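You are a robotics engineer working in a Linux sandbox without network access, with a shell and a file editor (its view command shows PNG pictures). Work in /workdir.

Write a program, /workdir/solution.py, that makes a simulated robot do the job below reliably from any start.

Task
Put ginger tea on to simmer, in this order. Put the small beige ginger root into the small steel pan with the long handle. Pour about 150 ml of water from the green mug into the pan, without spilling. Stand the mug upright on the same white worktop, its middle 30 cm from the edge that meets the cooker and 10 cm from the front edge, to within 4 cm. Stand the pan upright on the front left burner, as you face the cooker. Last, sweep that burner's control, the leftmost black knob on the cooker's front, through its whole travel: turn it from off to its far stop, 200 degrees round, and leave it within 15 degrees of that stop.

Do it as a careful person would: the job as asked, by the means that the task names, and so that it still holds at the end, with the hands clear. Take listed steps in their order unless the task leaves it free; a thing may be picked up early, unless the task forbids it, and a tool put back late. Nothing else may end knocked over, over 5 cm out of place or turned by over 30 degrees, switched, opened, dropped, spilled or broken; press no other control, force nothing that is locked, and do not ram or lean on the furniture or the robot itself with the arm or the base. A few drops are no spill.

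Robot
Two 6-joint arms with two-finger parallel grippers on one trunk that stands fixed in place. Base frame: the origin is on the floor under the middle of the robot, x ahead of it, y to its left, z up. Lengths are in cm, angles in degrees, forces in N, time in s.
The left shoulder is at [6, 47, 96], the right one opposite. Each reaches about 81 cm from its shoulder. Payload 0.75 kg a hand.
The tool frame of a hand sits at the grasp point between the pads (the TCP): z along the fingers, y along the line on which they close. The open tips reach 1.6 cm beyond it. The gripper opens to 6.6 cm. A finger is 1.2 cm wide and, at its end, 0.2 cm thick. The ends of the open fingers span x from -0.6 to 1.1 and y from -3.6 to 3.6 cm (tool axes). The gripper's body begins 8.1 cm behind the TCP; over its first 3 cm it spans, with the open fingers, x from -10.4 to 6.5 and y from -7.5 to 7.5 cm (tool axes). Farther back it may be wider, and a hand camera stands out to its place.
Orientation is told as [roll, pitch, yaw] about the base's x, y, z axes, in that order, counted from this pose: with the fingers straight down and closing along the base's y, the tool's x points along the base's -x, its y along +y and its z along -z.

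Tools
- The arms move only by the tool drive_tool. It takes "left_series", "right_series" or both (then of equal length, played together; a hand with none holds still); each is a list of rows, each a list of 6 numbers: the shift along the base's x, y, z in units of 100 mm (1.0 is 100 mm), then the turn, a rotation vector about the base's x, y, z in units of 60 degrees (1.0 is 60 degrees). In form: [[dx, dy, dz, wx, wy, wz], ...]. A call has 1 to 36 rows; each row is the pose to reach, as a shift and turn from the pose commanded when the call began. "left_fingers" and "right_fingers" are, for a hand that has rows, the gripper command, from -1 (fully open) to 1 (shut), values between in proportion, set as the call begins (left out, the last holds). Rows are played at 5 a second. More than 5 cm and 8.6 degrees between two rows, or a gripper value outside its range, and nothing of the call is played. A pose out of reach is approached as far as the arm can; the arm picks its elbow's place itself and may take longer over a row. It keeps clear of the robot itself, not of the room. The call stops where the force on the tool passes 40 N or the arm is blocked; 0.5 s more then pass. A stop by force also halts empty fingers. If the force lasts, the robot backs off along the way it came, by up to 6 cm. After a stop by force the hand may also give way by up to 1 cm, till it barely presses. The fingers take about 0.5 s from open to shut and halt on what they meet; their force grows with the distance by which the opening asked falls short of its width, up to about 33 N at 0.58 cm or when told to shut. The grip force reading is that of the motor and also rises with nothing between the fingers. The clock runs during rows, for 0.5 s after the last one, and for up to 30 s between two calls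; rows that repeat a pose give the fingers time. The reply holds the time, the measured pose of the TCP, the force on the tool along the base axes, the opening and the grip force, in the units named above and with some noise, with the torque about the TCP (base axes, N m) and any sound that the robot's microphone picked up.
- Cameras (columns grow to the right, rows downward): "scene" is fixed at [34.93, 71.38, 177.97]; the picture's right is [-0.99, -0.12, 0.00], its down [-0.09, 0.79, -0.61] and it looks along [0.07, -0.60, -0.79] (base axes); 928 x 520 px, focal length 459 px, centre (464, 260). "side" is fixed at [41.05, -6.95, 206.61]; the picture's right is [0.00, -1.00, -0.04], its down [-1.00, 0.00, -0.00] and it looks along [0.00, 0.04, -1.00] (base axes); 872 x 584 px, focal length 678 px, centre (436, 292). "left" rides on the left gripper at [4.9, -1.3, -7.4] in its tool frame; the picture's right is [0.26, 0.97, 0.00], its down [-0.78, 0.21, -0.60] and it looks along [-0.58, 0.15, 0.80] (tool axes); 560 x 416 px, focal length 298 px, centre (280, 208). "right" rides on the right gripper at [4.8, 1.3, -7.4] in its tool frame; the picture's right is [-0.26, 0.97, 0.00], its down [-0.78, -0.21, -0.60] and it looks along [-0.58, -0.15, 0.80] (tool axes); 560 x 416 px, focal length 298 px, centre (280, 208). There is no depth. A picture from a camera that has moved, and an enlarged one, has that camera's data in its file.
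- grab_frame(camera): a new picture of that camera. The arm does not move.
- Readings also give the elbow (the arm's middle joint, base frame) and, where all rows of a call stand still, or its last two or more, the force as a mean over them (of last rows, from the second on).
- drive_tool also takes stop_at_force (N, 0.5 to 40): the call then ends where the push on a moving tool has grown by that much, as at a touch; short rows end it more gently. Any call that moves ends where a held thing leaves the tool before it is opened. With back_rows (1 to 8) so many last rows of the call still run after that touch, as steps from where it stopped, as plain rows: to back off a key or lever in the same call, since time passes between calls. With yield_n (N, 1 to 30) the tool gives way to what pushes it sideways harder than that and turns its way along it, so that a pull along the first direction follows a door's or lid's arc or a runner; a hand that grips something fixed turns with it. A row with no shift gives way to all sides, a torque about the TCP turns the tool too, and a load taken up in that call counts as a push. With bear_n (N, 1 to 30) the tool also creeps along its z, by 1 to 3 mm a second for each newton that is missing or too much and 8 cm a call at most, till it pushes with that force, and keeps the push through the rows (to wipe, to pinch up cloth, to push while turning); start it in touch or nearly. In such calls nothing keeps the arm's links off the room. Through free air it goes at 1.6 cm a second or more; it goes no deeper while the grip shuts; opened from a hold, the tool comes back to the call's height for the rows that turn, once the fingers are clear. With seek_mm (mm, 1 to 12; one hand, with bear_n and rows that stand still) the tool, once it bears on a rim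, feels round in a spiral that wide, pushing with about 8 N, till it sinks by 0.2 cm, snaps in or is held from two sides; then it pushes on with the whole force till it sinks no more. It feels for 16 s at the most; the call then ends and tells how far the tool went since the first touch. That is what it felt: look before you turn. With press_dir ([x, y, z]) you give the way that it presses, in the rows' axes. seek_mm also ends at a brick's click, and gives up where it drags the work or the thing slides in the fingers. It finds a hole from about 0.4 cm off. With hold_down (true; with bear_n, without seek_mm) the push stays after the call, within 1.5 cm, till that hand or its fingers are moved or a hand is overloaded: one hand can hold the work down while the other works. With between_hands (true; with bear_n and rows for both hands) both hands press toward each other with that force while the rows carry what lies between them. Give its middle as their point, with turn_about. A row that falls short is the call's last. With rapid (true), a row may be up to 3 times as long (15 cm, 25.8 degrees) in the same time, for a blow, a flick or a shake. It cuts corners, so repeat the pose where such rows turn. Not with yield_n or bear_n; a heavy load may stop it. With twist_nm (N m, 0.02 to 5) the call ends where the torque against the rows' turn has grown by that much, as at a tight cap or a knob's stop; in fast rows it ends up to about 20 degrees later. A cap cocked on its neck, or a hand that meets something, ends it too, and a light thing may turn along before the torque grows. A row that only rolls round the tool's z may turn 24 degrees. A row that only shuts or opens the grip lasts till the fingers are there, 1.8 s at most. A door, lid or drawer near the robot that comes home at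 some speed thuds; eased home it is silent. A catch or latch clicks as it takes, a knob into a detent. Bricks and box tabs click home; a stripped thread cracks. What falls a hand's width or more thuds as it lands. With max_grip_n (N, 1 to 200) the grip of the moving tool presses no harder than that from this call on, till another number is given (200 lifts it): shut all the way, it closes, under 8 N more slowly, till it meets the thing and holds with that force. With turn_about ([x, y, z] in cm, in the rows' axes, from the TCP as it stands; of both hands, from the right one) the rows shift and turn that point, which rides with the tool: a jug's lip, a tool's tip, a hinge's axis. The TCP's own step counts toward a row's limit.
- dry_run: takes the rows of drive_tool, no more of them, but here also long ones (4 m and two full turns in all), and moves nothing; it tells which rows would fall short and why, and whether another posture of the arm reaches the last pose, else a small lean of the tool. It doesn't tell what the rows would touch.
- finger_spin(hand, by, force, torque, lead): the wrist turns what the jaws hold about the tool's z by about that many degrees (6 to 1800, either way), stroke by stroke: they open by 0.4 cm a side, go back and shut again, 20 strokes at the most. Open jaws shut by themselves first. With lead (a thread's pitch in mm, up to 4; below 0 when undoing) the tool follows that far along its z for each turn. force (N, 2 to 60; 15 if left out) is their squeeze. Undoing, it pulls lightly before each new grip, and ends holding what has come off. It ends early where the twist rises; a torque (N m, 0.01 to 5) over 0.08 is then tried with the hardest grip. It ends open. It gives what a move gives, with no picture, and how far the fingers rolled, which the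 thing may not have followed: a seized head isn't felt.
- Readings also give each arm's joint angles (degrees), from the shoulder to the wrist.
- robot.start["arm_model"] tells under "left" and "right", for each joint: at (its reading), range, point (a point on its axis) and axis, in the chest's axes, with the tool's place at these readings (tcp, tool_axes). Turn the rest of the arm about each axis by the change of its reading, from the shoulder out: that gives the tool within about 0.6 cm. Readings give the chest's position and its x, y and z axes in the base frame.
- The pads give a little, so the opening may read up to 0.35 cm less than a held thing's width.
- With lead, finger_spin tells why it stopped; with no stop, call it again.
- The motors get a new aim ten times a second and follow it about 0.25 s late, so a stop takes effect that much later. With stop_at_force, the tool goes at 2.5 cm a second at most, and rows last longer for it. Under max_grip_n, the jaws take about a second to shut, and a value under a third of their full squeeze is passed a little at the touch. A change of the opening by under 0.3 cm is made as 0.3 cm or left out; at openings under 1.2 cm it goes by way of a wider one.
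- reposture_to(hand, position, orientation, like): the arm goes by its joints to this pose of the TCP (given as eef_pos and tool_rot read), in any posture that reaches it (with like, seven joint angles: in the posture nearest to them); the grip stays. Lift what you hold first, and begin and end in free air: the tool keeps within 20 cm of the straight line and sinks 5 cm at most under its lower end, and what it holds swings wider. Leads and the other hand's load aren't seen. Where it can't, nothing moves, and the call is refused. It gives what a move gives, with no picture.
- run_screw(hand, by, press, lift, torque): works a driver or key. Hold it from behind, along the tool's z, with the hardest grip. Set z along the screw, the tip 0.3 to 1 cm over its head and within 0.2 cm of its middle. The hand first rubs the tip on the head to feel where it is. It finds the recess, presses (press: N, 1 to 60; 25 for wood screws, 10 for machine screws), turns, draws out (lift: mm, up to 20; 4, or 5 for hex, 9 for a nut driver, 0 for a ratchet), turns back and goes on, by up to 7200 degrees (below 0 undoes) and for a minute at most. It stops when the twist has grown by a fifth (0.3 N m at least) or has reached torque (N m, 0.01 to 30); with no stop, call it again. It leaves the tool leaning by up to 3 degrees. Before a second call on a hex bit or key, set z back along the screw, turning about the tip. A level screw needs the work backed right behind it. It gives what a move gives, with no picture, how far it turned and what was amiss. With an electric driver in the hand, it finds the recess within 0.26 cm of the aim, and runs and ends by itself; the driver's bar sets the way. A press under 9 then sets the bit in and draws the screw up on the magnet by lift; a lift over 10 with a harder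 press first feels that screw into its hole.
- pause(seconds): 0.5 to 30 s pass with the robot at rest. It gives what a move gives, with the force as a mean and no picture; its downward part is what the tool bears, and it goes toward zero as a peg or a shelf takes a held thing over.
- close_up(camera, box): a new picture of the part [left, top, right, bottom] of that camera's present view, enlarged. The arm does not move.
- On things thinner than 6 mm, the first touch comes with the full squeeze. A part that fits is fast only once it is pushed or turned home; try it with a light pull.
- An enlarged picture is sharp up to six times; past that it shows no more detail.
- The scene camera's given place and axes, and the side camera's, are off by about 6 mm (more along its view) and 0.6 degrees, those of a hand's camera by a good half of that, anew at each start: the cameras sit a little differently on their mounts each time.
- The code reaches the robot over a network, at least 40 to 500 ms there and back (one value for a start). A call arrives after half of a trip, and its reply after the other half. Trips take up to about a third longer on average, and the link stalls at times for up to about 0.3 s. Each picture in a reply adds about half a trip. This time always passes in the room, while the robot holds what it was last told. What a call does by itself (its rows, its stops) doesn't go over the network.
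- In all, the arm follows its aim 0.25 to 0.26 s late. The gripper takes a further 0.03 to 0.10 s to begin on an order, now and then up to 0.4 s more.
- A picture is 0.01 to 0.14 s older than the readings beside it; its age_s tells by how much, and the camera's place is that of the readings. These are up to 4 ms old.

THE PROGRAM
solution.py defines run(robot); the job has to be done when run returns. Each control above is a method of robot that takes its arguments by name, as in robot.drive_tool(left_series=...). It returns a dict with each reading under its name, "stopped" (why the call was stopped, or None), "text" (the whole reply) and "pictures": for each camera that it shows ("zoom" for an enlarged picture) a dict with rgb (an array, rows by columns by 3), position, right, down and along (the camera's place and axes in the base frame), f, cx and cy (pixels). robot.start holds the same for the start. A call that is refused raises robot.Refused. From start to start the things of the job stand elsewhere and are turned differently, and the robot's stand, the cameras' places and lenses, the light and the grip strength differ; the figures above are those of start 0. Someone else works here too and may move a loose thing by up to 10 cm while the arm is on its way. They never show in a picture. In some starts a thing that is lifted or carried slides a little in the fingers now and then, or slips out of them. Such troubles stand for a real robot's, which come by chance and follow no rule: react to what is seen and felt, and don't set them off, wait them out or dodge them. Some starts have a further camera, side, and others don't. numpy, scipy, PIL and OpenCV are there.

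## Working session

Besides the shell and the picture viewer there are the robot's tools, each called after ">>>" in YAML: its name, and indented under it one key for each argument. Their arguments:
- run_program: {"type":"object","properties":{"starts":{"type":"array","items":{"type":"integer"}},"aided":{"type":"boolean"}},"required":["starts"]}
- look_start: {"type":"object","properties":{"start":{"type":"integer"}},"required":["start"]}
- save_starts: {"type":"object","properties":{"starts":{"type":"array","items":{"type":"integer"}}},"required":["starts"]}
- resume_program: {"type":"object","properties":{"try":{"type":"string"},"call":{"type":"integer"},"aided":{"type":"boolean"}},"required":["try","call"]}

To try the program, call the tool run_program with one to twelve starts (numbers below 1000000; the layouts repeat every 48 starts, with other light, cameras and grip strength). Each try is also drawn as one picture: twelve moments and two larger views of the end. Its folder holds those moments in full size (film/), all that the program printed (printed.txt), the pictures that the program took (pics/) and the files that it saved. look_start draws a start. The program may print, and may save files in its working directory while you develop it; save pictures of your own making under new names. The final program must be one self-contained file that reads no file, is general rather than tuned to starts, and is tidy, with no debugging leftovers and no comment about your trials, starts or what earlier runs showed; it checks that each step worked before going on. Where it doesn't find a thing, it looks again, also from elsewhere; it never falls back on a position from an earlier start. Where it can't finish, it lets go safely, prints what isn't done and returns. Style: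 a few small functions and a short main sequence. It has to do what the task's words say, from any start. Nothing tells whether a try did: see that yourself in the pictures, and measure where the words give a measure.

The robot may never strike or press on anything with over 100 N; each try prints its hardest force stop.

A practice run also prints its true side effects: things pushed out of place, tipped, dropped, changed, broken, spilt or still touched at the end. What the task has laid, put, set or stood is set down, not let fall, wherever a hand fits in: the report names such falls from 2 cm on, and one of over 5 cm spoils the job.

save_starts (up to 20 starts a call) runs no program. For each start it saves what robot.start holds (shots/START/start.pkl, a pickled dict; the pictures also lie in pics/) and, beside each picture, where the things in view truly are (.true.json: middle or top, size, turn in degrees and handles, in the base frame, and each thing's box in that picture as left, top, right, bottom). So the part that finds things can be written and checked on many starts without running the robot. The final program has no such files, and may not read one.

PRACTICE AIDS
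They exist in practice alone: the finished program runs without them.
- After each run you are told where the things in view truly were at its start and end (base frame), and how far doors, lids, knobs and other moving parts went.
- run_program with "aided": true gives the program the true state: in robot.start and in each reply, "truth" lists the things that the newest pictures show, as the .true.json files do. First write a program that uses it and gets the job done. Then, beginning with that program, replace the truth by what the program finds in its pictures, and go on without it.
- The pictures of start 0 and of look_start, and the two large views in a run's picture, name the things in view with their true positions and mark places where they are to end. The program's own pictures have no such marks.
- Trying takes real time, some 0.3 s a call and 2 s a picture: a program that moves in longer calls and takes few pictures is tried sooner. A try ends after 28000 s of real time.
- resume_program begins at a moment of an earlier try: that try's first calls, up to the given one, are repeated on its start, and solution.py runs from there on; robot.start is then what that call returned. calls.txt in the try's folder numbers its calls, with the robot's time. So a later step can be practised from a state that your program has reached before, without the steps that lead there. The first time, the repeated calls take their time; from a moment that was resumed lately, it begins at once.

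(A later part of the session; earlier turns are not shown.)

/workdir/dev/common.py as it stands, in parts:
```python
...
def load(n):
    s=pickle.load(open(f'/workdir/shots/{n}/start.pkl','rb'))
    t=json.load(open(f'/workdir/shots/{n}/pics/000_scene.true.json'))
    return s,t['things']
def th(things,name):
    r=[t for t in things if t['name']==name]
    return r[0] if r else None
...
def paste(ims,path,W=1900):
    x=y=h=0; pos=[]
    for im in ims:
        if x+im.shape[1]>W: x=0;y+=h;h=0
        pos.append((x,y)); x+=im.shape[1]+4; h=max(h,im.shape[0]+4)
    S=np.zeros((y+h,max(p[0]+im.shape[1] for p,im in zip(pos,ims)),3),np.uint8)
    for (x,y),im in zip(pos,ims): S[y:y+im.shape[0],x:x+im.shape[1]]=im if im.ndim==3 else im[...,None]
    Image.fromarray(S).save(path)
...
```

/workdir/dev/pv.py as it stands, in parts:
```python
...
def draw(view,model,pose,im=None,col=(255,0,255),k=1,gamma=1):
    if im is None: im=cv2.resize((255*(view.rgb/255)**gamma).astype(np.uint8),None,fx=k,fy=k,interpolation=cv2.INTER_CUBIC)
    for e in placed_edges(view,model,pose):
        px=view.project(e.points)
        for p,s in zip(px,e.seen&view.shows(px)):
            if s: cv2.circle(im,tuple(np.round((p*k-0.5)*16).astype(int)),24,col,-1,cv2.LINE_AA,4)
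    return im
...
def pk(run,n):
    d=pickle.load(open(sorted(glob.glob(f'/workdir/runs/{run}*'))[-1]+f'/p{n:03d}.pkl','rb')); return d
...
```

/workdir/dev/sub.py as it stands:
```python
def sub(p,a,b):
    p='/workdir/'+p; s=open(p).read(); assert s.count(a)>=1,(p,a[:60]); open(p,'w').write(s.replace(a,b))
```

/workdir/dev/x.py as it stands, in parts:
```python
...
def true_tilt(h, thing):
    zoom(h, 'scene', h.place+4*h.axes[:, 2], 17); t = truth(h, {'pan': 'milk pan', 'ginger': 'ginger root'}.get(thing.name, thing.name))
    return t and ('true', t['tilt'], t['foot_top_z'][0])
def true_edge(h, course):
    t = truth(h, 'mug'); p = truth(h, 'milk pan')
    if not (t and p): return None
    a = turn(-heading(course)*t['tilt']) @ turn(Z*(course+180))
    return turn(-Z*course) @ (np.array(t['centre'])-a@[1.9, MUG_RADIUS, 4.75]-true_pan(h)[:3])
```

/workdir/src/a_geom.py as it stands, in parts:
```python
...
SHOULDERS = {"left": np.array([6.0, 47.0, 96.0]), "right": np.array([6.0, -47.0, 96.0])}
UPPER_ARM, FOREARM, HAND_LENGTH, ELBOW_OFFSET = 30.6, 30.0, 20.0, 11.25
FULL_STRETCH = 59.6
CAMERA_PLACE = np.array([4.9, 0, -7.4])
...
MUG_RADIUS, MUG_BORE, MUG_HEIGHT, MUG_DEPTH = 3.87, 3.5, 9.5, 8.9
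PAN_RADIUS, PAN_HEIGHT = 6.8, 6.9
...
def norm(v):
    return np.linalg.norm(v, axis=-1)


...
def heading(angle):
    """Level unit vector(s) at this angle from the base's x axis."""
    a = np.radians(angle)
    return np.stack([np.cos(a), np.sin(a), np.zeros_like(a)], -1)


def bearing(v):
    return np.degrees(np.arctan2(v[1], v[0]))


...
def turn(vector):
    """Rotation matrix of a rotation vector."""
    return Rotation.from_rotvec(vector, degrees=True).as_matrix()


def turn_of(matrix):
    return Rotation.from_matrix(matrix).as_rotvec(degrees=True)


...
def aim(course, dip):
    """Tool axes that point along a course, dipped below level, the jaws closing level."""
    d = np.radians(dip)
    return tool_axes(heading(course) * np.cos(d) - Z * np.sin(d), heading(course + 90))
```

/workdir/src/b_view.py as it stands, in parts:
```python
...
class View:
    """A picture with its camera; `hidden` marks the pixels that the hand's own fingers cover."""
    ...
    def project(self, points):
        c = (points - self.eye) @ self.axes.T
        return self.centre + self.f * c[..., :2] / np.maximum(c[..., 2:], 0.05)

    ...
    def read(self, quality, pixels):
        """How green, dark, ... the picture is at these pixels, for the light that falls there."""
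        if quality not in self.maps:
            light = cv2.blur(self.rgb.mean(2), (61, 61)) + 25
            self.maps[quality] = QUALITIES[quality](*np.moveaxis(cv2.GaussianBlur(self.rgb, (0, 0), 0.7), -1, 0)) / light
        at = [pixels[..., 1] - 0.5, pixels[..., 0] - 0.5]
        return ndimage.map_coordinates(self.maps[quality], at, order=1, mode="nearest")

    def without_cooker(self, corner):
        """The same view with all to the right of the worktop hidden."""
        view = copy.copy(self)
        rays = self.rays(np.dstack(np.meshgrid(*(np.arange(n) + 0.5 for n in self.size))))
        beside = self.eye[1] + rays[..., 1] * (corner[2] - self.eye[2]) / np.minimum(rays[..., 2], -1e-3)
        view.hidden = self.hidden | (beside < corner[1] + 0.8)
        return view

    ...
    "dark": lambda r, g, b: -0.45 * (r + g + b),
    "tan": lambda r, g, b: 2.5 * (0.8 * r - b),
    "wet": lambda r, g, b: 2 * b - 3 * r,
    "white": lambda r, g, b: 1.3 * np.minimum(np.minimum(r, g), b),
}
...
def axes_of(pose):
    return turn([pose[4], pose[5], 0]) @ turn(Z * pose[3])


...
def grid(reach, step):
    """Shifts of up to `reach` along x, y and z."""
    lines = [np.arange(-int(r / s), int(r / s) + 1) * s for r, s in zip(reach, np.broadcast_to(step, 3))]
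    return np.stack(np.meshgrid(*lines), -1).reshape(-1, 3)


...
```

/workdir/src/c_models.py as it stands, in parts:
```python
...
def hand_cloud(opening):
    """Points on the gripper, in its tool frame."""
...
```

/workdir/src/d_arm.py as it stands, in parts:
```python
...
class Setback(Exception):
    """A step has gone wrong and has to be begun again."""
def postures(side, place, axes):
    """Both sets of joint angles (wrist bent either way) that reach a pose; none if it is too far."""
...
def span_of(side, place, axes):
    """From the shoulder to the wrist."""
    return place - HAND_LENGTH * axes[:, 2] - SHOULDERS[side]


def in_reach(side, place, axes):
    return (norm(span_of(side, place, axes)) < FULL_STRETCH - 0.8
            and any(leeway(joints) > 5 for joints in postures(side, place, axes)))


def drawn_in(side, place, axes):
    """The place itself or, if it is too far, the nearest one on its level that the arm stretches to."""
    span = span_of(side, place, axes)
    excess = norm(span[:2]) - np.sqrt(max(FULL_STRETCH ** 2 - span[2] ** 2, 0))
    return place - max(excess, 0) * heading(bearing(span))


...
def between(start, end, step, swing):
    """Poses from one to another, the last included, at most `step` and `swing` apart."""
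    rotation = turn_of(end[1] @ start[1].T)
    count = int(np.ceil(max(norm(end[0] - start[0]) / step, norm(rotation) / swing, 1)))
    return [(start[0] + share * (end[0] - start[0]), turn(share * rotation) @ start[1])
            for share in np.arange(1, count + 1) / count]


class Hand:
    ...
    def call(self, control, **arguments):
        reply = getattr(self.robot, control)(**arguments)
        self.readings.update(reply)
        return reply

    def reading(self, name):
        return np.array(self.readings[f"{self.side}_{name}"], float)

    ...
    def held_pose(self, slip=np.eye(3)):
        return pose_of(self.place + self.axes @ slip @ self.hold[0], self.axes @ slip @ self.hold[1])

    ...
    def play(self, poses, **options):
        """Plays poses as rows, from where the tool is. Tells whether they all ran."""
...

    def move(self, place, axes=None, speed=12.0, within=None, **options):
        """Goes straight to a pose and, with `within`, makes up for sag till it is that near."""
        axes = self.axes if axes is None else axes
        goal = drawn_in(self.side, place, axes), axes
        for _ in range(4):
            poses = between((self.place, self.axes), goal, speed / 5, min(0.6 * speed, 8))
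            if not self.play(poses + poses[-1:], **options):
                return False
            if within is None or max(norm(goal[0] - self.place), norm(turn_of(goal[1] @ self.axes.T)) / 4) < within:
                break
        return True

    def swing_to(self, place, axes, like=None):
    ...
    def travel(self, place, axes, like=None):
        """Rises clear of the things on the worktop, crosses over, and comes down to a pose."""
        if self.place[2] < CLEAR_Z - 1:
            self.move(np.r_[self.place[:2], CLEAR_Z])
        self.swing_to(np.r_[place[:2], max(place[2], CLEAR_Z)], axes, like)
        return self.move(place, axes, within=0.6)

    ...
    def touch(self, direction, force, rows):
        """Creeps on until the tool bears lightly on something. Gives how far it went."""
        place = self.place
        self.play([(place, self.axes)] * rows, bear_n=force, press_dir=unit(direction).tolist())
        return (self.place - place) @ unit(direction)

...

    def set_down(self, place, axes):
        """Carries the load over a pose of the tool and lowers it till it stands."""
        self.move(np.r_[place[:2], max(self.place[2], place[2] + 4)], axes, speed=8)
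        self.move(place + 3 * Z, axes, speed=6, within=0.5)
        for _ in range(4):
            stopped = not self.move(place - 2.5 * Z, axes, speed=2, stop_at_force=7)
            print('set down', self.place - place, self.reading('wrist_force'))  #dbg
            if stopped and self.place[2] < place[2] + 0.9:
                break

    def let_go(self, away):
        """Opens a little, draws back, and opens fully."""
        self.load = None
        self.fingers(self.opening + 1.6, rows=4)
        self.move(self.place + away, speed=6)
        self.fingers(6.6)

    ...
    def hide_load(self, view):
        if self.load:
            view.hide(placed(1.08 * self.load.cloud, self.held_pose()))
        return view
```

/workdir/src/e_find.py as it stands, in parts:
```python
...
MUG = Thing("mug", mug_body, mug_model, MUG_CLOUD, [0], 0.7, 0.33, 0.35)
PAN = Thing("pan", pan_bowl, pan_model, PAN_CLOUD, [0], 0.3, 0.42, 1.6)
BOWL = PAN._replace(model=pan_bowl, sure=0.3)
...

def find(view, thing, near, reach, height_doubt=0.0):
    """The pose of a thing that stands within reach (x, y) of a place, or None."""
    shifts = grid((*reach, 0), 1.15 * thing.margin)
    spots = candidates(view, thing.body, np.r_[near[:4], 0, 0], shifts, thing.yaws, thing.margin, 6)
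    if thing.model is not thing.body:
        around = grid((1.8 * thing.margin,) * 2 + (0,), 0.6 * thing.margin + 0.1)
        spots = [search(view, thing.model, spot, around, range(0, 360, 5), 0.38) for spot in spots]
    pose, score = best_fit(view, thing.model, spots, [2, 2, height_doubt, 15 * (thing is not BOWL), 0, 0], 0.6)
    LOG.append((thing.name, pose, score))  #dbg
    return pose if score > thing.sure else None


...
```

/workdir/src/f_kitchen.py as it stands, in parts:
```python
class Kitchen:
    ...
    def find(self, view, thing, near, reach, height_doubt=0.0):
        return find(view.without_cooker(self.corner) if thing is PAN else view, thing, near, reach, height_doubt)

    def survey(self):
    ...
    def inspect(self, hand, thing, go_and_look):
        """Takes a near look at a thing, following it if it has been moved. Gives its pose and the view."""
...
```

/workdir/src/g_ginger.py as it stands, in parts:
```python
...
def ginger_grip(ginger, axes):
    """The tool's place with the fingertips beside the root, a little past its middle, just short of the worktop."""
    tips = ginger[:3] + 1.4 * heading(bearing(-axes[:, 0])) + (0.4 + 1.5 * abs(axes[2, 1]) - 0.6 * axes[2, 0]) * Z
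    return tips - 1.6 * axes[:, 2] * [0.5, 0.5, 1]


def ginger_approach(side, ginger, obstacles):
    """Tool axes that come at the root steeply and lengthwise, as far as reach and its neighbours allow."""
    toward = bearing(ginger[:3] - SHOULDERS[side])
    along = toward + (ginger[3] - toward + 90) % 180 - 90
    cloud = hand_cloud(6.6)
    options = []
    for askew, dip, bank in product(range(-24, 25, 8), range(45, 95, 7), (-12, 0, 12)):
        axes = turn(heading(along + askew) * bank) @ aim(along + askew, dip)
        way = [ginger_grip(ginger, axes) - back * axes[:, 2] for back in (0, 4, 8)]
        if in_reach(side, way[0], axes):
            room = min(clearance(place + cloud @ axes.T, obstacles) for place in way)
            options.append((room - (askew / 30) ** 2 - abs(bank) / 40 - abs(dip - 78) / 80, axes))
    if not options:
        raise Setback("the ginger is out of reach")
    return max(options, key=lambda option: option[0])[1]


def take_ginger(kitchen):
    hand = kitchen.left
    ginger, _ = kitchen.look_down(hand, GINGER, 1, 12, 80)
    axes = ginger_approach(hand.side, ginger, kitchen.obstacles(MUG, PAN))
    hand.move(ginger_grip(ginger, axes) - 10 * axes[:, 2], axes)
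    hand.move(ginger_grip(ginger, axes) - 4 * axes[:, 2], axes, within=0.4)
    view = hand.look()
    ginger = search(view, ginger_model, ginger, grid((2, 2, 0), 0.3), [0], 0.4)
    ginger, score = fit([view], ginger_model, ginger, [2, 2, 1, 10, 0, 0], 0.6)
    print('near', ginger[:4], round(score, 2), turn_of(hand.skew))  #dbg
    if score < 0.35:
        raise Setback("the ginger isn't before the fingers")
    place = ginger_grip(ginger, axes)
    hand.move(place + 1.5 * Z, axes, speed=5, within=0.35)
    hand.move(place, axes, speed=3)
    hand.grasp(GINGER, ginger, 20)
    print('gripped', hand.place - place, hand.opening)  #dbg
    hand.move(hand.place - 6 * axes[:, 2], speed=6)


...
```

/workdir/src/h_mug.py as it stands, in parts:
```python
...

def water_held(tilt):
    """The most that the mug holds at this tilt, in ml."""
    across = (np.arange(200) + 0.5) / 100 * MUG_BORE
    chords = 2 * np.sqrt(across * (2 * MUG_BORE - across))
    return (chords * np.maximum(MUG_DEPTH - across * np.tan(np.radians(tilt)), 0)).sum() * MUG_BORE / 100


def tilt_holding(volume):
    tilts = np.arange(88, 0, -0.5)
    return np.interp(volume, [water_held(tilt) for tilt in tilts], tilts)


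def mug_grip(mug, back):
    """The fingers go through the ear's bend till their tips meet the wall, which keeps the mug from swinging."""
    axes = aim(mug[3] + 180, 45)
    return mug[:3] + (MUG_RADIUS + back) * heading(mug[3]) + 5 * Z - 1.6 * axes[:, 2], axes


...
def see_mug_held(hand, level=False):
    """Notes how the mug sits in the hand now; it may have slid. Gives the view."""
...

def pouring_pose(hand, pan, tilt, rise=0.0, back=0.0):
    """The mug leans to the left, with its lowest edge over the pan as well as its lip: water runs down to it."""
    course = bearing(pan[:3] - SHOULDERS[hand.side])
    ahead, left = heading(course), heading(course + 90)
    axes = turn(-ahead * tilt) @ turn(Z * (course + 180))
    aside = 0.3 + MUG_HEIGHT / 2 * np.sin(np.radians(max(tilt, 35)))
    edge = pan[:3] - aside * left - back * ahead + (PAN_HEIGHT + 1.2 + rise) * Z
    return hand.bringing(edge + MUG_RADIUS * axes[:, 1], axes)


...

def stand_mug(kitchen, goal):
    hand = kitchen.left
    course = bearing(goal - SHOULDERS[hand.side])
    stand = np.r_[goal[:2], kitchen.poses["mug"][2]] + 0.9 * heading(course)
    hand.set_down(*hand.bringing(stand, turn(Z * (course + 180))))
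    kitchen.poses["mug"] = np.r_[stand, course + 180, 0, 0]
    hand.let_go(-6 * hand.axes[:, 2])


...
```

```bash
cd /workdir/dev; ls ../runs/022_start6/*.pkl | xargs -n1 basename | tr '\n' ' '; python3 - <<'E'
from pv import *
ims=[]
d=pk('022_start6',4); v=View(d['pic']); im=draw(v,ginger_model,np.array([67,21.34,91.4,15.5,0,0]),gamma=.7); ims.append(im)
for f in sorted(glob.glob('/workdir/runs/022_start6/film/*'))[-3:-1]: print(f); a=np.array(Image.open(f).convert('RGB')); ims.append(a)
paste(ims,'/workdir/dev/a.png',1800)
# colour ratios against the worktop's white
out={}
for n in list(range(0,48,2)):
    s,t=load(n); pic=s['pictures']['scene']; v=View(pic); w=th(t,'left worktop'); g=th(t,'ginger root')
    if not g or not w: continue
    C=np.array(w['top'])-[13,32,0]
    def col(P):
        u,vv=v.project(np.array(P)).astype(int); return np.median(v.rgb[vv-2:vv+3,u-2:u+3].reshape(-1,3),0)
    W=np.median([col(C+[x,y,0]) for x in (6,12) for y in (32,38,44)],0)
    for name,P in (('white',None),('ginger',g['centre']),('orange',C+[37.3,31.4,7]),('plate',C+[28.5,38,3.5])):
        c=W if P is None else col(P); out.setdefault(name,[]).append([c[1]/c[0],c[2]/c[0],c[1]/c[0]/(W[1]/W[0]),c[2]/c[0]/(W[2]/W[0]),c[0]/W[0]])
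for k,a in out.items(): print(k,np.percentile(a,[10,50,90],axis=0).T.round(2).tolist())
E
```

```text
p005.pkl p006.pkl p007.pkl p008.pkl p012.pkl p016.pkl p020.pkl p021.pkl p025.pkl p029.pkl Traceback (most recent call last):
  File "<stdin>", line 3, in <module>
  File "/workdir/dev/pv.py", line 22, in pk
    d=pickle.load(open(sorted(glob.glob(f'/workdir/runs/{run}*'))[-1]+f'/p{n:03d}.pkl','rb')); return d
                  ~~~~^^^^^^^^^^^^^^^^^^^^^^^^^^^^^^^^^^^^^^^^^^^^^^^^^^^^^^^^^^^^^^^^^^^^^^
FileNotFoundError: [Errno 2] No such file or directory: '/workdir/runs/022_start6/p004.pkl'
```

View /workdir/dev/a.png

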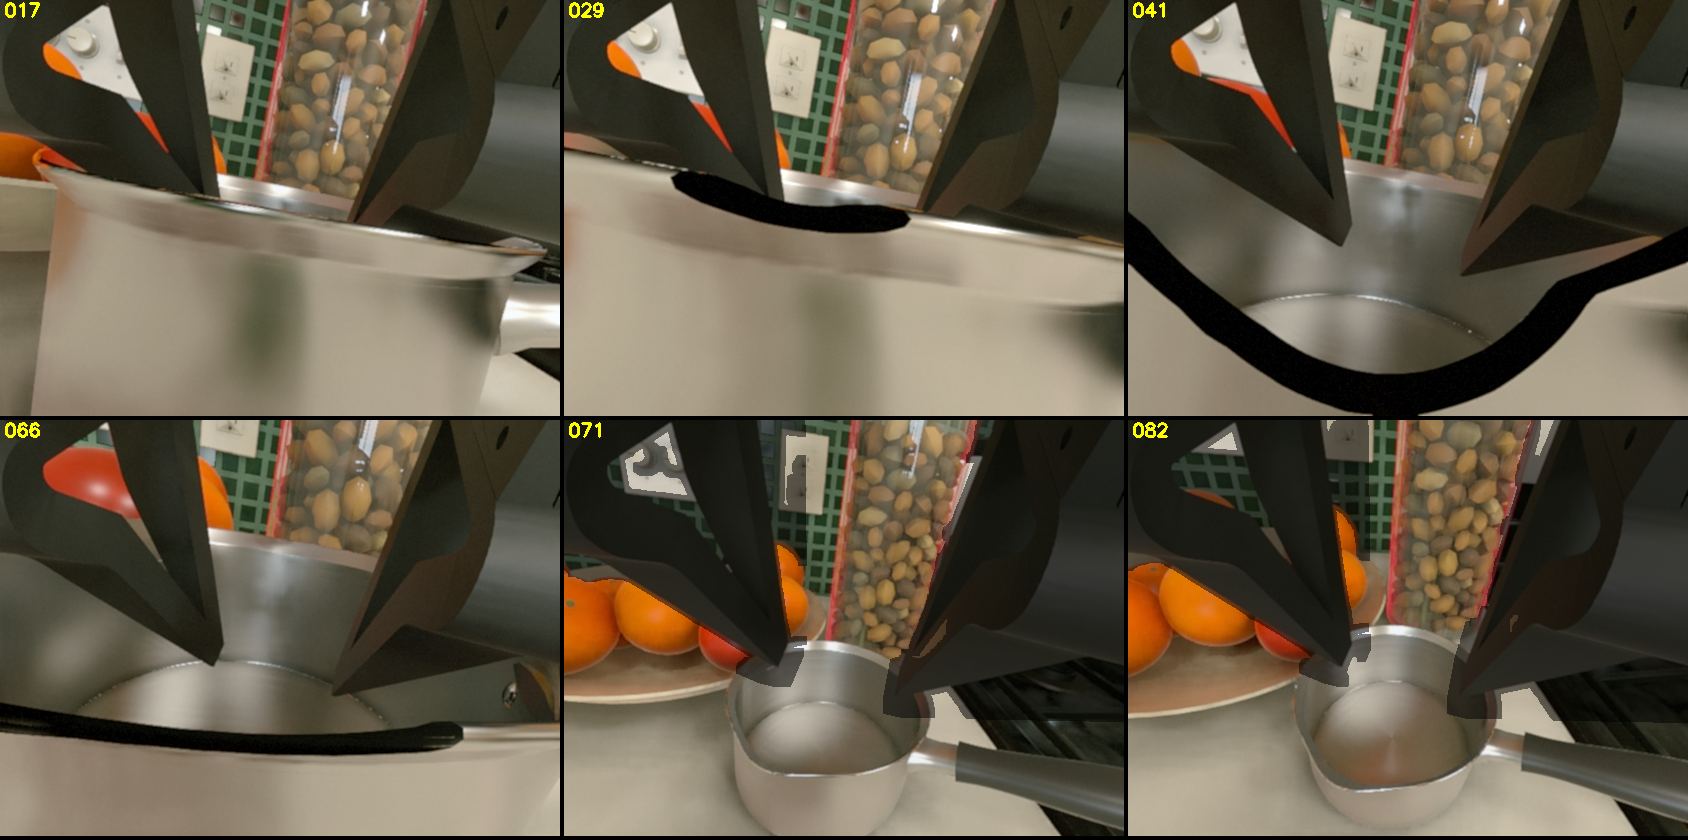

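```bash
cd /workdir/dev; python3 - <<'E'
from pv import *
ims=[]
d=pk('022_start6',8); v=View(d['pic']); im=draw(v,ginger_model,np.array([67,21.34,91.4,15.5,0,0]),gamma=.7); ims.append(cv2.resize(im,None,fx=.8,fy=.8))
d=pk('022_start6',29); ims.append(np.asarray(d['pic']['rgb'])[::-1,::-1])
paste(ims,'/workdir/dev/a.png',1800)
out={}
for n in list(range(0,48,2)):
    s,t=load(n); pic=s['pictures']['scene']; v=View(pic); w=th(t,'left worktop'); g=th(t,'ginger root')
    if not g or not w: continue
    C=np.array(w['top'])-[13,32,0]
    def col(P):
        u,vv=v.project(np.array(P)).astype(int); return np.median(v.rgb[vv-2:vv+3,u-2:u+3].reshape(-1,3),0)
    W=np.median([col(C+[x,y,0]) for x in (6,12) for y in (32,38,44)],0)
    for name,P in (('white',None),('ginger',g['centre']),('orange',C+[37.3,31.4,7]),('plate',C+[28.5,38,3.5])):
        c=W if P is None else col(P); out.setdefault(name,[]).append([c[1]/c[0],c[2]/c[0],c[1]/c[0]/(W[1]/W[0]),c[2]/c[0]/(W[2]/W[0]),c[0]/W[0]])
for k,a in out.items(): print(k,np.percentile(a,[10,50,90],axis=0).T.round(2).tolist())
E
```

```text
white [[0.88, 0.9, 0.94], [0.72, 0.75, 0.84], [1.0, 1.0, 1.0], [1.0, 1.0, 1.0], [1.0, 1.0, 1.0]]
ginger [[0.67, 0.72, 0.9], [0.28, 0.36, 0.74], [0.76, 0.79, 1.0], [0.37, 0.47, 0.99], [0.71, 0.9, 0.99]]
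orange [[0.32, 0.39, 0.44], [0.0, 0.01, 0.09], [0.35, 0.44, 0.48], [0.0, 0.01, 0.11], [1.0, 1.2, 1.3]]
plate [[0.64, 0.68, 0.86], [0.38, 0.44, 0.67], [0.72, 0.75, 0.98], [0.53, 0.57, 0.89], [0.58, 0.66, 0.73]]
```

View /workdir/dev/a.png

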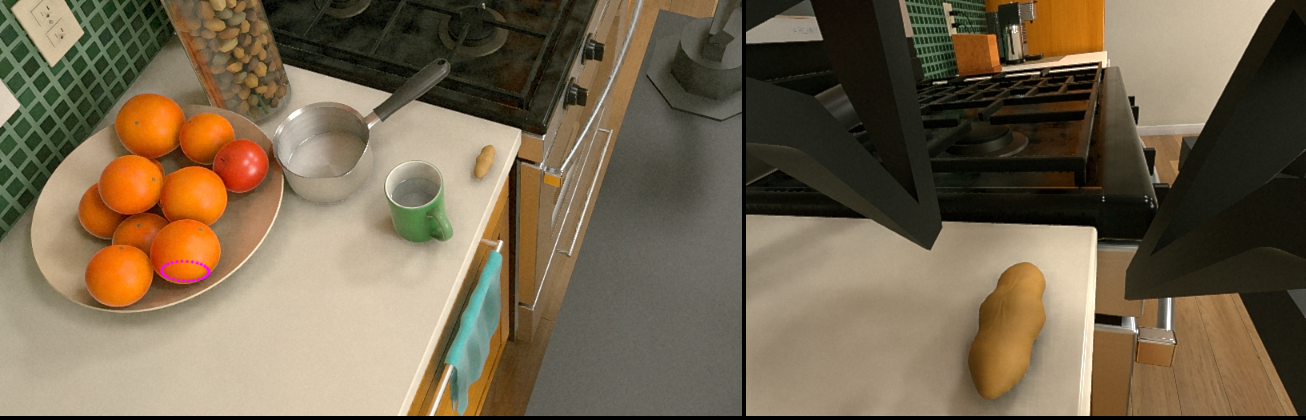

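```bash
cd /workdir/dev; python3 - <<'E'
from pv import *
class H:
    side='left'
    def bringing(self,place,axes):
        tool=axes@self.hold[1].T; return place-tool@self.hold[0],tool
for C in [(31,-19),(36,-14),(41,-9),(31,-9),(36,-4),(31,1),(36,6),(31,6)]:
    C=np.r_[C,92.]; mug=np.r_[C+[9.1,21,0],150,0,0]; pan=np.r_[C+[25.5,16.8,0],-125,0,0]; row=[]
    for dip in (45,40,35,30):
        axes=aim(330,dip); place=mug[:3]+MUG_RADIUS*heading(150)+5*Z-1.6*axes[:,2]
        h=H(); h.hold=(axes.T@(mug[:3]-place),axes.T@axes_of(mug))
        goal=C+[10,30,0]; c=bearing(goal-SHOULDERS['left'])
        P=[(place,axes),(place-4*X,axes),(place+10*Z,axes),pouring_pose(h,pan,30,8,4.5),pouring_pose(h,pan,36,2),pouring_pose(h,pan,72),pouring_pose(h,pan,0,4),h.bringing(goal,turn(Z*(c+180)))]
        st=[norm(span_of('left',*p)) for p in P]; bend=[postures('left',drawn_in('left',*p),p[1])[0][5] for p in P]
        row.append(f'dip{dip}: st {np.round(st[3:7],0).astype(int)} bend {np.round([bend[i] for i in (0,1,2,7)]).astype(int)}')
    print(C[:2],' | '.join(row))
E
```

```text
[ 31. -19.] dip45: st [57 57 55 59] bend [35 38 49 17] | dip40: st [55 56 53 57] bend [32 35 44  9] | dip35: st [53 54 52 56] bend [30 35 40  1] | dip30: st [52 52 50 54] bend [31 36 37  8]
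[ 36. -14.] dip45: st [57 58 55 59] bend [28 30 44 17] | dip40: st [55 56 54 58] bend [23 27 37  9] | dip35: st [54 54 52 56] bend [21 26 32  1] | dip30: st [52 53 51 54] bend [22 27 27  8]
[41. -9.] dip45: st [58 59 56 60] bend [23 23 40 18] | dip40: st [56 57 55 59] bend [16 18 33 10] | dip35: st [54 55 53 57] bend [12 15 25  1] | dip30: st [53 54 52 55] bend [13 17 19  8]
[31. -9.] dip45: st [51 51 49 53] bend [26 30 43 17] | dip40: st [50 50 47 52] bend [23 28 37  9] | dip35: st [48 48 46 50] bend [23 28 33  0] | dip30: st [46 47 44 48] bend [25 31 29  9]
[36. -4.] dip45: st [52 53 50 55] bend [20 22 38 16] | dip40: st [51 51 48 53] bend [14 17 31  8] | dip35: st [49 49 47 51] bend [11 16 24  0] | dip30: st [47 48 45 49] bend [14 19 18  9]
[31.  1.] dip45: st [47 47 44 49] bend [19 23 39 18] | dip40: st [45 45 42 47] bend [13 19 33 11] | dip35: st [44 43 40 45] bend [10 18 26  3] | dip30: st [42 42 39 44] bend [14 20 20  6]
[36.  6.] dip45: st [49 49 46 51] bend [17 18 38 17] | dip40: st [47 47 44 49] bend [10 10 31  9] | dip35: st [45 45 42 47] bend [ 5  2 23  1] | dip30: st [43 44 41 45] bend [10  7 16  8]
[31.  6.] dip45: st [45 45 42 47] bend [18 21 40 20] | dip40: st [44 43 40 45] bend [10 14 33 12] | dip35: st [42 41 38 43] bend [ 2  9 26  4] | dip30: st [40 40 37 42] bend [ 7  9 18  4]
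```

```bash
cd /workdir
python3 - <<'E'
import sys; sys.path.insert(0,'/workdir/dev')
from sub import sub
sub('src/a_geom.py','FULL_STRETCH = 59.6','FULL_STRETCH = 58.5')
sub('src/d_arm.py','FULL_STRETCH - 0.8','FULL_STRETCH - 0.2')
sub('src/b_view.py','''    "tan": lambda r, g, b: 2.5 * (0.8 * r - b),
    "wet": lambda r, g, b: 2 * b - 3 * r,
''','''    "tan": lambda r, g, b: 2.5 * np.minimum(0.8 * r - b, 4 * (g - 0.5 * r)),
''')
sub('src/e_find.py','''def find(view, thing, near, reach, height_doubt=0.0):
    """The pose of a thing that stands within reach (x, y) of a place, or None."""
    shifts = grid((*reach, 0), 1.15 * thing.margin)
''','''def find(view, thing, near, shifts, height_doubt):
    """The pose of a thing that stands at one of these shifts from a pose, or None."""
''')
sub('src/f_kitchen.py','''        return find(view.without_cooker(self.corner) if thing is PAN else view, thing, near, reach, height_doubt)
''','''        """The pose of a thing on the front part of the worktop, within reach (x, y) of a pose, or None."""
        shifts = grid((*reach, 0), 1.15 * thing.margin)
        x, y, _ = (near[:3] + shifts - self.corner).T
        shifts = shifts[(x > 0) & (y > 0) & (x < (37 if thing.name == "pan" else 27))]
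        return find(view.without_cooker(self.corner) if thing is PAN else view, thing, near, shifts, height_doubt)
''')
sub('src/d_arm.py','''        """Goes straight to a pose and, with `within`, makes up for sag till it is that near."""
''','''        """Goes straight to a pose and, with `within`, makes up for sag till it is that near."""
''')
sub('src/d_arm.py','''        for _ in range(4):
            poses = between((self.place, self.axes), goal, speed / 5, min(0.6 * speed, 8))
            if not self.play(poses + poses[-1:], **options):
                return False
            if within is None or max(norm(goal[0] - self.place), norm(turn_of(goal[1] @ self.axes.T)) / 4) < within:
                break
        return True
''','''        stops = 0
        for _ in range(4):
            poses = between((self.place, self.axes), goal, speed / 5, min(0.6 * speed, 8))
            stopped = not self.play(poses + poses[-1:], **options)
            miss = max(norm(goal[0] - self.place), norm(turn_of(goal[1] @ self.axes.T)) / 4)
            if miss < within or stopped and "stop_at_force" in options:
                return
            stops += stopped
            if stops > 1:
                raise Setback(f"the {self.side} arm is blocked")
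''')
sub('src/d_arm.py','speed=12.0, within=None,','speed=12.0, within=4.0,')
sub('src/d_arm.py','''        """Goes straight to a pose and, with `within`, makes up for sag till it is that near."""
''','''        """Goes straight to a pose and makes up for sag till it is `within` so many cm of it."""
''')
sub('src/d_arm.py','        return self.move(place, axes, within=0.6)','        self.move(place, axes, within=0.6)')
s=open('/workdir/src/d_arm.py').read()
a=s.index('    def set_down'); b=s.index('    def let_go')
s=s[:a]+'''    def set_down(self, place, axes):
        """Carries the load over a pose of the tool and lowers it till it stands.

        The joints' friction reads as a force when a move sets in, so the tool is sinking before it feels.
        """
        self.move(np.r_[place[:2], max(self.place[2], place[2] + 4.5)], axes, speed=8)
        self.move(place + 4.5 * Z, axes, speed=6, within=0.5)
        self.move(place + 1.5 * Z, axes, speed=4)
        print('over', self.place - place, self.reading('wrist_force'))  #dbg
        self.move(place - 2.5 * Z, axes, speed=2, stop_at_force=7)
        print('set down', self.place - place, self.reading('wrist_force'))  #dbg
        if self.place[2] > place[2] + 1:
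            self.move(place - 0.5 * Z, axes, speed=2)
            print('further', self.place - place, self.reading('wrist_force'))  #dbg

'''+s[b:]
open('/workdir/src/d_arm.py','w').write(s)

sub('src/g_ginger.py','(0.4 + 1.5 * abs(axes[2, 1]) - 0.6 * axes[2, 0])','(0.45 + 2.3 * abs(axes[2, 1]) - 0.6 * axes[2, 0])')
sub('src/g_ginger.py','hand_cloud(6.6)','hand_cloud(4.8)')
sub('src/g_ginger.py','''    hand.move(place + 1.5 * Z, axes, speed=5, within=0.35)
    hand.move(place, axes, speed=3)
''','''    hand.move(place + 1.5 * Z, axes, speed=5, within=0.35, left_fingers=-0.45)
    hand.move(place, axes, speed=3, within=0.35)
    print('at ginger', hand.place - place, hand.reading('wrist_force'))  #dbg
    if PROBE: probe_table(hand, place, axes, ginger)  #dbg
''')
sub('src/g_ginger.py','''    hand.move(hand.place - 6 * axes[:, 2], speed=6)
''','''    if hand.opening > 3.3:
        hand.let_go(5 * Z)
        raise Setback("the fingers have caught more than the ginger")
    hand.move(hand.place - 6 * axes[:, 2], speed=6)
''')
s=open('/workdir/src/h_mug.py').read()
a=s.index('def water_held'); b=s.index('def mug_grip')
s=s[:a]+'''def tilt_holding(volume):
    """The tilt at which the mug just holds so many ml."""
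    return np.interp(volume, (0, 154, 207, 260, 342), (80, 54, 45, 31, 0))


'''+s[b:]
a=s.index('def pouring_pose'); b=s.index('def stand_mug')
s=s[:a]+'''def pouring_pose(hand, pan, tilt, rise=0.0):
    """The mug leans to the left, with its lowest edge over the pan as well as its lip: water runs down to it."""
    course = bearing(pan[:3] - SHOULDERS[hand.side])
    ahead, left = heading(course), heading(course + 90)
    axes = turn(-ahead * tilt) @ turn(Z * (course + 180))
    aside = MUG_HEIGHT / 2 * np.sin(np.radians(max(tilt, 35)))
    edge = pan[:3] - aside * left - (1 + 0.5 * rise) * ahead + (PAN_HEIGHT + 1.3 + rise) * Z
    return hand.bringing(edge + MUG_RADIUS * axes[:, 1], axes)


def tip_mug(hand, pan, goal, step, rise=lambda tilt: 0):
    """Tilts the mug over the pan, `step` degrees a row."""
    for _ in range(3):
        tilt = norm(hand.held_pose()[4:])
        tilts = np.linspace(tilt, goal, int(abs(goal - tilt) / step) + 2)[1:]
        if hand.play([pouring_pose(hand, pan, t, rise(t)) for t in (*tilts, goal)]):
            return
    raise Setback("the mug can't be tilted")


def pour(kitchen, volume):
    hand = kitchen.left
    ready, last = tilt_holding(volume) - 9, tilt_holding(kitchen.water_to_keep)

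    def go_and_look(pan):
        place, axes = pouring_pose(hand, pan, min(ready, 30), rise=7.5)
        hand.move(np.r_[hand.place[:2], max(hand.place[2], place[2] - 4)], speed=6)
        hand.move(place, axes, speed=7, within=0.8)
        return hand.hide_load(see_mug_held(hand, level=True))

    pan, _ = kitchen.inspect(hand, BOWL, go_and_look)
    hand.move(*pouring_pose(hand, pan, ready, rise=2), speed=6)
    hand.move(*pouring_pose(hand, pan, ready), speed=4, within=0.35)
    for goal in (last - 5, last):
        see_mug_held(hand, level=True)
        print('edge', true_edge(hand, bearing(pan[:3] - SHOULDERS[hand.side])))  #dbg
        tip_mug(hand, pan, goal, 1.2)
    hand.call("pause", seconds=2)
    print('aimed', round(last, 1), true_tilt(hand, MUG), 'edge', true_edge(hand, bearing(pan[:3] - SHOULDERS[hand.side])))  #dbg
    tip_mug(hand, pan, 0, 3.8, lambda tilt: min(4, max(last - tilt, 0) / 8))
    see_mug_held(hand)


'''+s[b:]
s=s.replace("axes = aim(mug[3] + 180, 45)","axes = aim(mug[3] + 180, 44)")
open('/workdir/src/h_mug.py','w').write(s)
open('/workdir/dev/x.py','a').write('''
PROBE = False
def probe_table(hand, place, axes, ginger):
    a = hand.place; hand.touch(-Z, 4, 8); b = hand.place
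    tips = b + hand.axes @ np.array([[x, y * hand.opening / 2, 1.6] for x in (-.6, .6) for y in (-1, 1)]).T.T.T.T.T.T.T if False else b + np.array([[x, y * hand.opening / 2, 1.6] for x in (-.6, .6) for y in (-1, 1)]) @ hand.axes.T
    print('PROBE went', b - a, 'tips over fitted table', tips[:, 2] - ginger[2], hand.reading('wrist_force'))
    hand.move(place + 1.5 * Z, axes, speed=3); hand.move(place, axes, speed=3, within=0.35)
''')
E
python3 - <<'E'
s=open('/workdir/dev/x.py').read()
s=s.replace("b + hand.axes @ np.array([[x, y * hand.opening / 2, 1.6] for x in (-.6, .6) for y in (-1, 1)]).T.T.T.T.T.T.T if False else ","")
open('/workdir/dev/x.py','w').write(s)
E
sed -i '1i PROBE = True' dev/e13.py; dev/mk.sh dev/e13.py
```

```text
built
```

>>> run_program:
  starts: [6,21]
  aided: true

```text
start 6: the program ran to its end; ended at 149 s after 96 calls; force stops 0; side effects: none; picture: runs/023_start6/film.png
truly, at the start (base frame, cm): ginger root middle [34.6, -10.2, 92.4], turned 92.0 degrees; milk pan middle [51.9, -8.2, 96.3], turned -125.0 degrees; mug middle [38.4, 2.9, 96.1], turned 150.0 degrees; left worktop top [44.0, 13.0, 91.4], turned -90.0 degrees; front left ring top [46.5, -36.5, 94.6], turned -90.0 degrees; front left knob middle [26.8, -32.9, 85.3], turned to 0.0 degrees (shut 0.0, open 200.0); burner cap middle [46.5, -36.5, 92.7], turned -90.0 degrees; pink gerbera middle [71.2, -11.4, 115.6], turned -90.0 degrees; back left knob middle [26.8, -44.0, 85.3], turned to 0.0 degrees (shut 0.0, open 200.0)
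truly, at the end (base frame, cm): ginger root middle [54.8, -2.1, 92.9], turned 134.0 degrees; milk pan middle [51.7, -8.1, 96.3], turned -124.0 degrees; mug middle [39.8, 11.0, 96.1], turned 132.0 degrees; left worktop top [44.0, 13.0, 91.4], turned -90.0 degrees; front left ring top [46.5, -36.5, 94.6], turned -90.0 degrees; front left knob middle [26.8, -32.9, 85.3], turned to 0.0 degrees (shut 0.0, open 200.0); back left knob middle [26.8, -44.0, 85.3], turned to 0.0 degrees (shut 0.0, open 200.0); burner cap middle [46.5, -36.5, 92.7], turned -90.0 degrees; left hob grate middle [58.1, -39.4, 92.7], turned -90.0 degrees; back right knob middle [26.8, -70.0, 85.3], turned to 0.0 degrees (shut 0.0, open 200.0); burner cap middle [46.5, -77.5, 92.7], turned -90.0 degrees
truly, parts that move: front left knob turns from 0 (shut) to 200 (open) degrees: 0 at the start, 0 to 0 on the way, 0 at the end; back left knob turns from 0 (shut) to 200 (open) degrees: 0 at the start, 0 to 0 on the way, 0 at the end; back right knob turns from 0 (shut) to 200 (open) degrees: 0 at the start, 0 to 0 on the way, 0 at the end; utensil drawer slides from 0 (shut) to 400 (open) mm: 0 at the start, 0 to 0 on the way, 0 at the end
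locate [('ginger', array([34.7 , -9.11, 91.4 , 92.31]), 0.52), ('mug', array([ 40.16,   2.65,  91.4 , 148.96]), 0.38), ('pan', array([ 56.66,  -1.5 ,  91.4 , 235.01]), 0.65)]
inspect ginger [34.74 -9.64 90.99 90.77] 0.64 [-4.5  -1.36  1.79]
near [34.81 -9.52 91.26 90.82] 0.66 [-4.12  1.38  2.69]
at ginger [ 0.2  -0.17  0.15] [ 10.1 -16.4  13.9]
PROBE went [0.   0.01 0.01] tips over fitted table [1.07 2.09 0.58 1.6 ] [-2.5  4.7  5. ]
gripped [-0.03  0.01  0.12] 2.42
inspect pan [ 55.99  -1.4   91.48 235.01] 0.61 [-2.82 -2.1   3.08]
release [0.   0.   5.43] [0.12 0.06 0.24] dip 47 ('true', 25, 93.1) [55.0, -1.7, 95.4] [56.48 -2.19]
inspect pan [ 56.02  -1.26  91.71 235.01] 0.6 [-4.72 -1.52  1.27]
ginger area 7.150440673276313
inspect mug [ 39.92   2.54  91.52 151.11] 0.39 [-5.2  -1.72 -0.04]
water [ 39.88   2.56  91.69 151.16] 0.33 depth 3.6 0.44 ml 204
near [ 41.16   4.99  90.82 151.12] 0.55
near [ 41.24   4.14  90.94 151.15] 0.65
held 0.82 tilt 0.2 slid [ 0.38 -0.31  0.24] [1.5  0.56 1.85] skew [-5.2  -1.72 -0.04] ('true', 2, 94.5)
held 0.81 tilt 29.4 slid [ 0.14 -0.    0.1 ] [-0.05  1.4  -0.14] skew [-3.2  -0.02  3.51] ('true', 30, 106.4)
inspect pan [ 56.78  -1.63  92.13 235.01] 0.45 [-3.2  -0.02  3.51]
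held 0.87 tilt 36.4 slid [ 0.01 -0.02 -0.01] [0.1  0.31 0.  ] skew [-3.07 -0.19  3.92] ('true', 37, 98.9)
edge [-0.49 -2.98  7.88]
held 0.86 tilt 65.0 slid [0.01 0.07 0.06] [-0.44 -0.68  0.35] skew [-3.86  1.33  3.11] ('true', 66, 100.4)
edge [-1.18 -5.11  9.33]
aimed 70.9 ('true', 72, 98.6) edge [-0.89 -5.25  7.55]
held 0.78 tilt 4.2 slid [-0.03 -0.07 -0.16] [ 0.37  0.85 -0.71] skew [-3.86  1.33  3.11] ('true', 3, 102.0)
over [ 0.01 -0.17  2.24] [0.7 0.  4. ]
STOP stopped in row 8 (left hand): the force on the tool changed by as much as w
set down [ 0.27 -0.22  1.03] [-1.2 -1.4 -4.8]
further [ 0.2  -0.21  0.81] [-1.2  1.3  7.2]
inspect mug [ 40.74  10.14  91.57 492.83] 0.44 [-4.89 -1.51 -0.1 ]
water [ 40.71  10.16  91.69 492.98] 0.38 depth 7.55 0.28 ml 52
poured 152.01381452557627

start 21: the program crashed; ended at 256 s after 145 calls; force stops 0; side effects: spilled 9 ml or g; something was spilt; picture: runs/023_start21/film.png
truly, at the start (base frame, cm): ginger root middle [38.3, 11.3, 92.4], turned -90.0 degrees; milk pan middle [56.9, 16.9, 96.3], turned -125.0 degrees; mug middle [43.4, 27.9, 96.1], turned 150.0 degrees; left worktop top [49.0, 38.0, 91.4], turned -90.0 degrees; front left ring top [51.5, -11.5, 94.6], turned -90.0 degrees; front left knob middle [31.8, -7.9, 85.3], turned to 0.0 degrees (shut 0.0, open 200.0); back right knob middle [31.8, -45.0, 85.3], turned to 0.0 degrees (shut 0.0, open 200.0); front right knob middle [31.8, -56.1, 85.3], turned to 0.0 degrees (shut 0.0, open 200.0); burner cap middle [51.5, -52.5, 92.7], turned -90.0 degrees; right hob grate middle [63.2, -49.6, 92.7], turned -90.0 degrees; back left knob middle [31.8, -19.0, 85.3], turned to 0.0 degrees (shut 0.0, open 200.0)
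truly, at the end (base frame, cm): ginger root middle [60.6, 22.7, 92.9], turned -24.0 degrees; milk pan middle [56.8, 16.9, 96.3], turned -125.0 degrees; mug middle [46.5, 36.4, 96.1], turned 169.0 degrees; left worktop top [49.0, 38.0, 91.4], turned -90.0 degrees; front left ring top [51.5, -11.5, 94.6], turned -90.0 degrees; front left knob middle [31.8, -7.9, 85.3], turned to 0.0 degrees (shut 0.0, open 200.0); utensil drawer middle [57.4, 38.4, 77.4], slid to 0.0 (shut 0.0, open 40.0); apple middle [70.5, 30.2, 97.5], turned -103.0 degrees; orange middle [69.9, 44.8, 98.0], turned -54.0 degrees; wide hand towel middle [35.3, 32.4, 69.5], its own corners [[34.3, 42.5, 60.1], [34.5, 23.6, 59.5], [35.4, 23.1, 58.4], [35.9, 41.8, 58.3]], 8% lying open; back right knob middle [31.8, -45.0, 85.3], turned to 0.0 degrees (shut 0.0, open 200.0); front right knob middle [31.8, -56.1, 85.3], turned to 0.0 degrees (shut 0.0, open 200.0); orange middle [73.3, 37.5, 98.2], turned -50.0 degrees; burner cap middle [51.5, -52.5, 92.7], turned -90.0 degrees; orange middle [75.3, 50.8, 99.2], turned -111.0 degrees; orange middle [77.4, 27.8, 97.7], turned -92.0 degrees
truly, parts that move: front left knob turns from 0 (shut) to 200 (open) degrees: 0 at the start, 0 to 0 on the way, 0 at the end; back right knob turns from 0 (shut) to 200 (open) degrees: 0 at the start, 0 to 0 on the way, 0 at the end; front right knob turns from 0 (shut) to 200 (open) degrees: 0 at the start, 0 to 0 on the way, 0 at the end; back left knob turns from 0 (shut) to 200 (open) degrees: 0 at the start, 0 to 0 on the way, 0 at the end; utensil drawer slides from 0 (shut) to 400 (open) mm: 0 at the start, 0 to 0 on the way, 0 at the end
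8  92.23 234.77] 0.45 [ 1.61 -0.24 -2.38]
held 0.82 tilt 39.5 slid [ 0.03 -0.02 -0.03] [ 0.15 -0.42 -0.27] skew [ 2.18 -0.08 -2.58] ('true', 40, 100.2)
edge [-0.96 -2.46  9.07]
held 0.81 tilt 67.3 slid [0.02 0.03 0.03] [-0.28  0.11 -0.4 ] skew [ 2.37 -1.57 -2.27] ('true', 67, 100.8)
edge [-0.63 -3.77  9.68]
aimed 72.8 ('true', 73, 100.6) edge [-0.87 -3.77  9.51]
held 0.75 tilt 2.1 slid [-0.07  0.07 -0.05] [-0.55 -0.5  -0.37] skew [ 2.37 -1.57 -2.27] ('true', 7, 101.9)
over [0.19 0.05 1.82] [1.7 0.7 4.5]
STOP stopped in row 8 (left hand): the force on the tool changed by as much as w
set down [ 0.16 -0.05  0.04] [-2.   0.8 -6.8]
inspect mug [ 48.52  35.97  91.91 166.96] 0.36 [ 3.16 -1.29 -0.47]
water [ 48.45  35.96  92.13 166.79] 0.31 depth 6.78 0.12 ml 82
near [ 47.59  34.66  92.4  166.95] 0.7
near [ 47.91  34.86  92.31 166.95] 0.46
held 0.81 tilt 3.1 slid [ 0.06 -0.11  0.21] [ 1.48 -3.21  2.16] skew [ 3.16 -1.29 -0.47] ('true', 0, 94.5)
held 0.84 tilt 28.7 slid [ 0.14 -0.03 -0.11] [ 0.4  -0.24  0.95] skew [-0.02 -2.42 -2.73] ('true', 31, 107.7)
inspect pan [ 61.19  23.43  92.64 234.77] 0.31 [-0.02 -2.42 -2.73]
held 0.82 tilt 59.0 slid [-0.01 -0.02  0.03] [ 0.1  -0.15 -0.18] skew [ 2.44 -1.1  -2.34] ('true', 59, 101.1)
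edge [-0.51 -3.    9.94]
held 0.84 tilt 67.4 slid [0.03 0.03 0.08] [-0.27  0.25 -0.49] skew [ 2.46 -1.05 -2.24] ('true', 68, 102.0)
edge [-0.28 -3.13 10.93]
aimed 72.8 ('true', 73, 101.2) edge [-0.65 -2.98 10.11]
held 0.7 tilt 2.5 slid [-0.06  0.13  0.01] [-0.9  -0.14  0.2 ] skew [ 2.46 -1.05 -2.24] ('true', 6, 102.1)
over [0.15 0.02 1.93] [1.3 0.5 5.8]
STOP stopped in row 10 (left hand): the force on the tool changed by as much as 
set down [-0.04 -0.18 -0.59] [-6.4  0.7 -7. ]
inspect mug [ 48.62  35.65  91.96 169.96] 0.35 [ 3.24 -3.32 -1.38]
water [ 48.58  35.65  92.07 169.94] 0.31 depth 6.03 0.12 ml 111
near [ 47.66  34.42  92.78 169.96] 0.49
near [ 48.08  34.63  92.44 169.98] 0.45
Traceback (most recent call last):
  File "solution.py", line 1136, in run
    add_water(K)
    ~~~~~~~~~^^^
  File "solution.py", line 1011, in add_water
    take_mug(kitchen)
    ~~~~~~~~^^^^^^^^^
  File "solution.py", line 938, in take_mug
    raise Setback("the mug isn't before the fingers")
<run_path>.Setback: the mug isn't before the fingers
```

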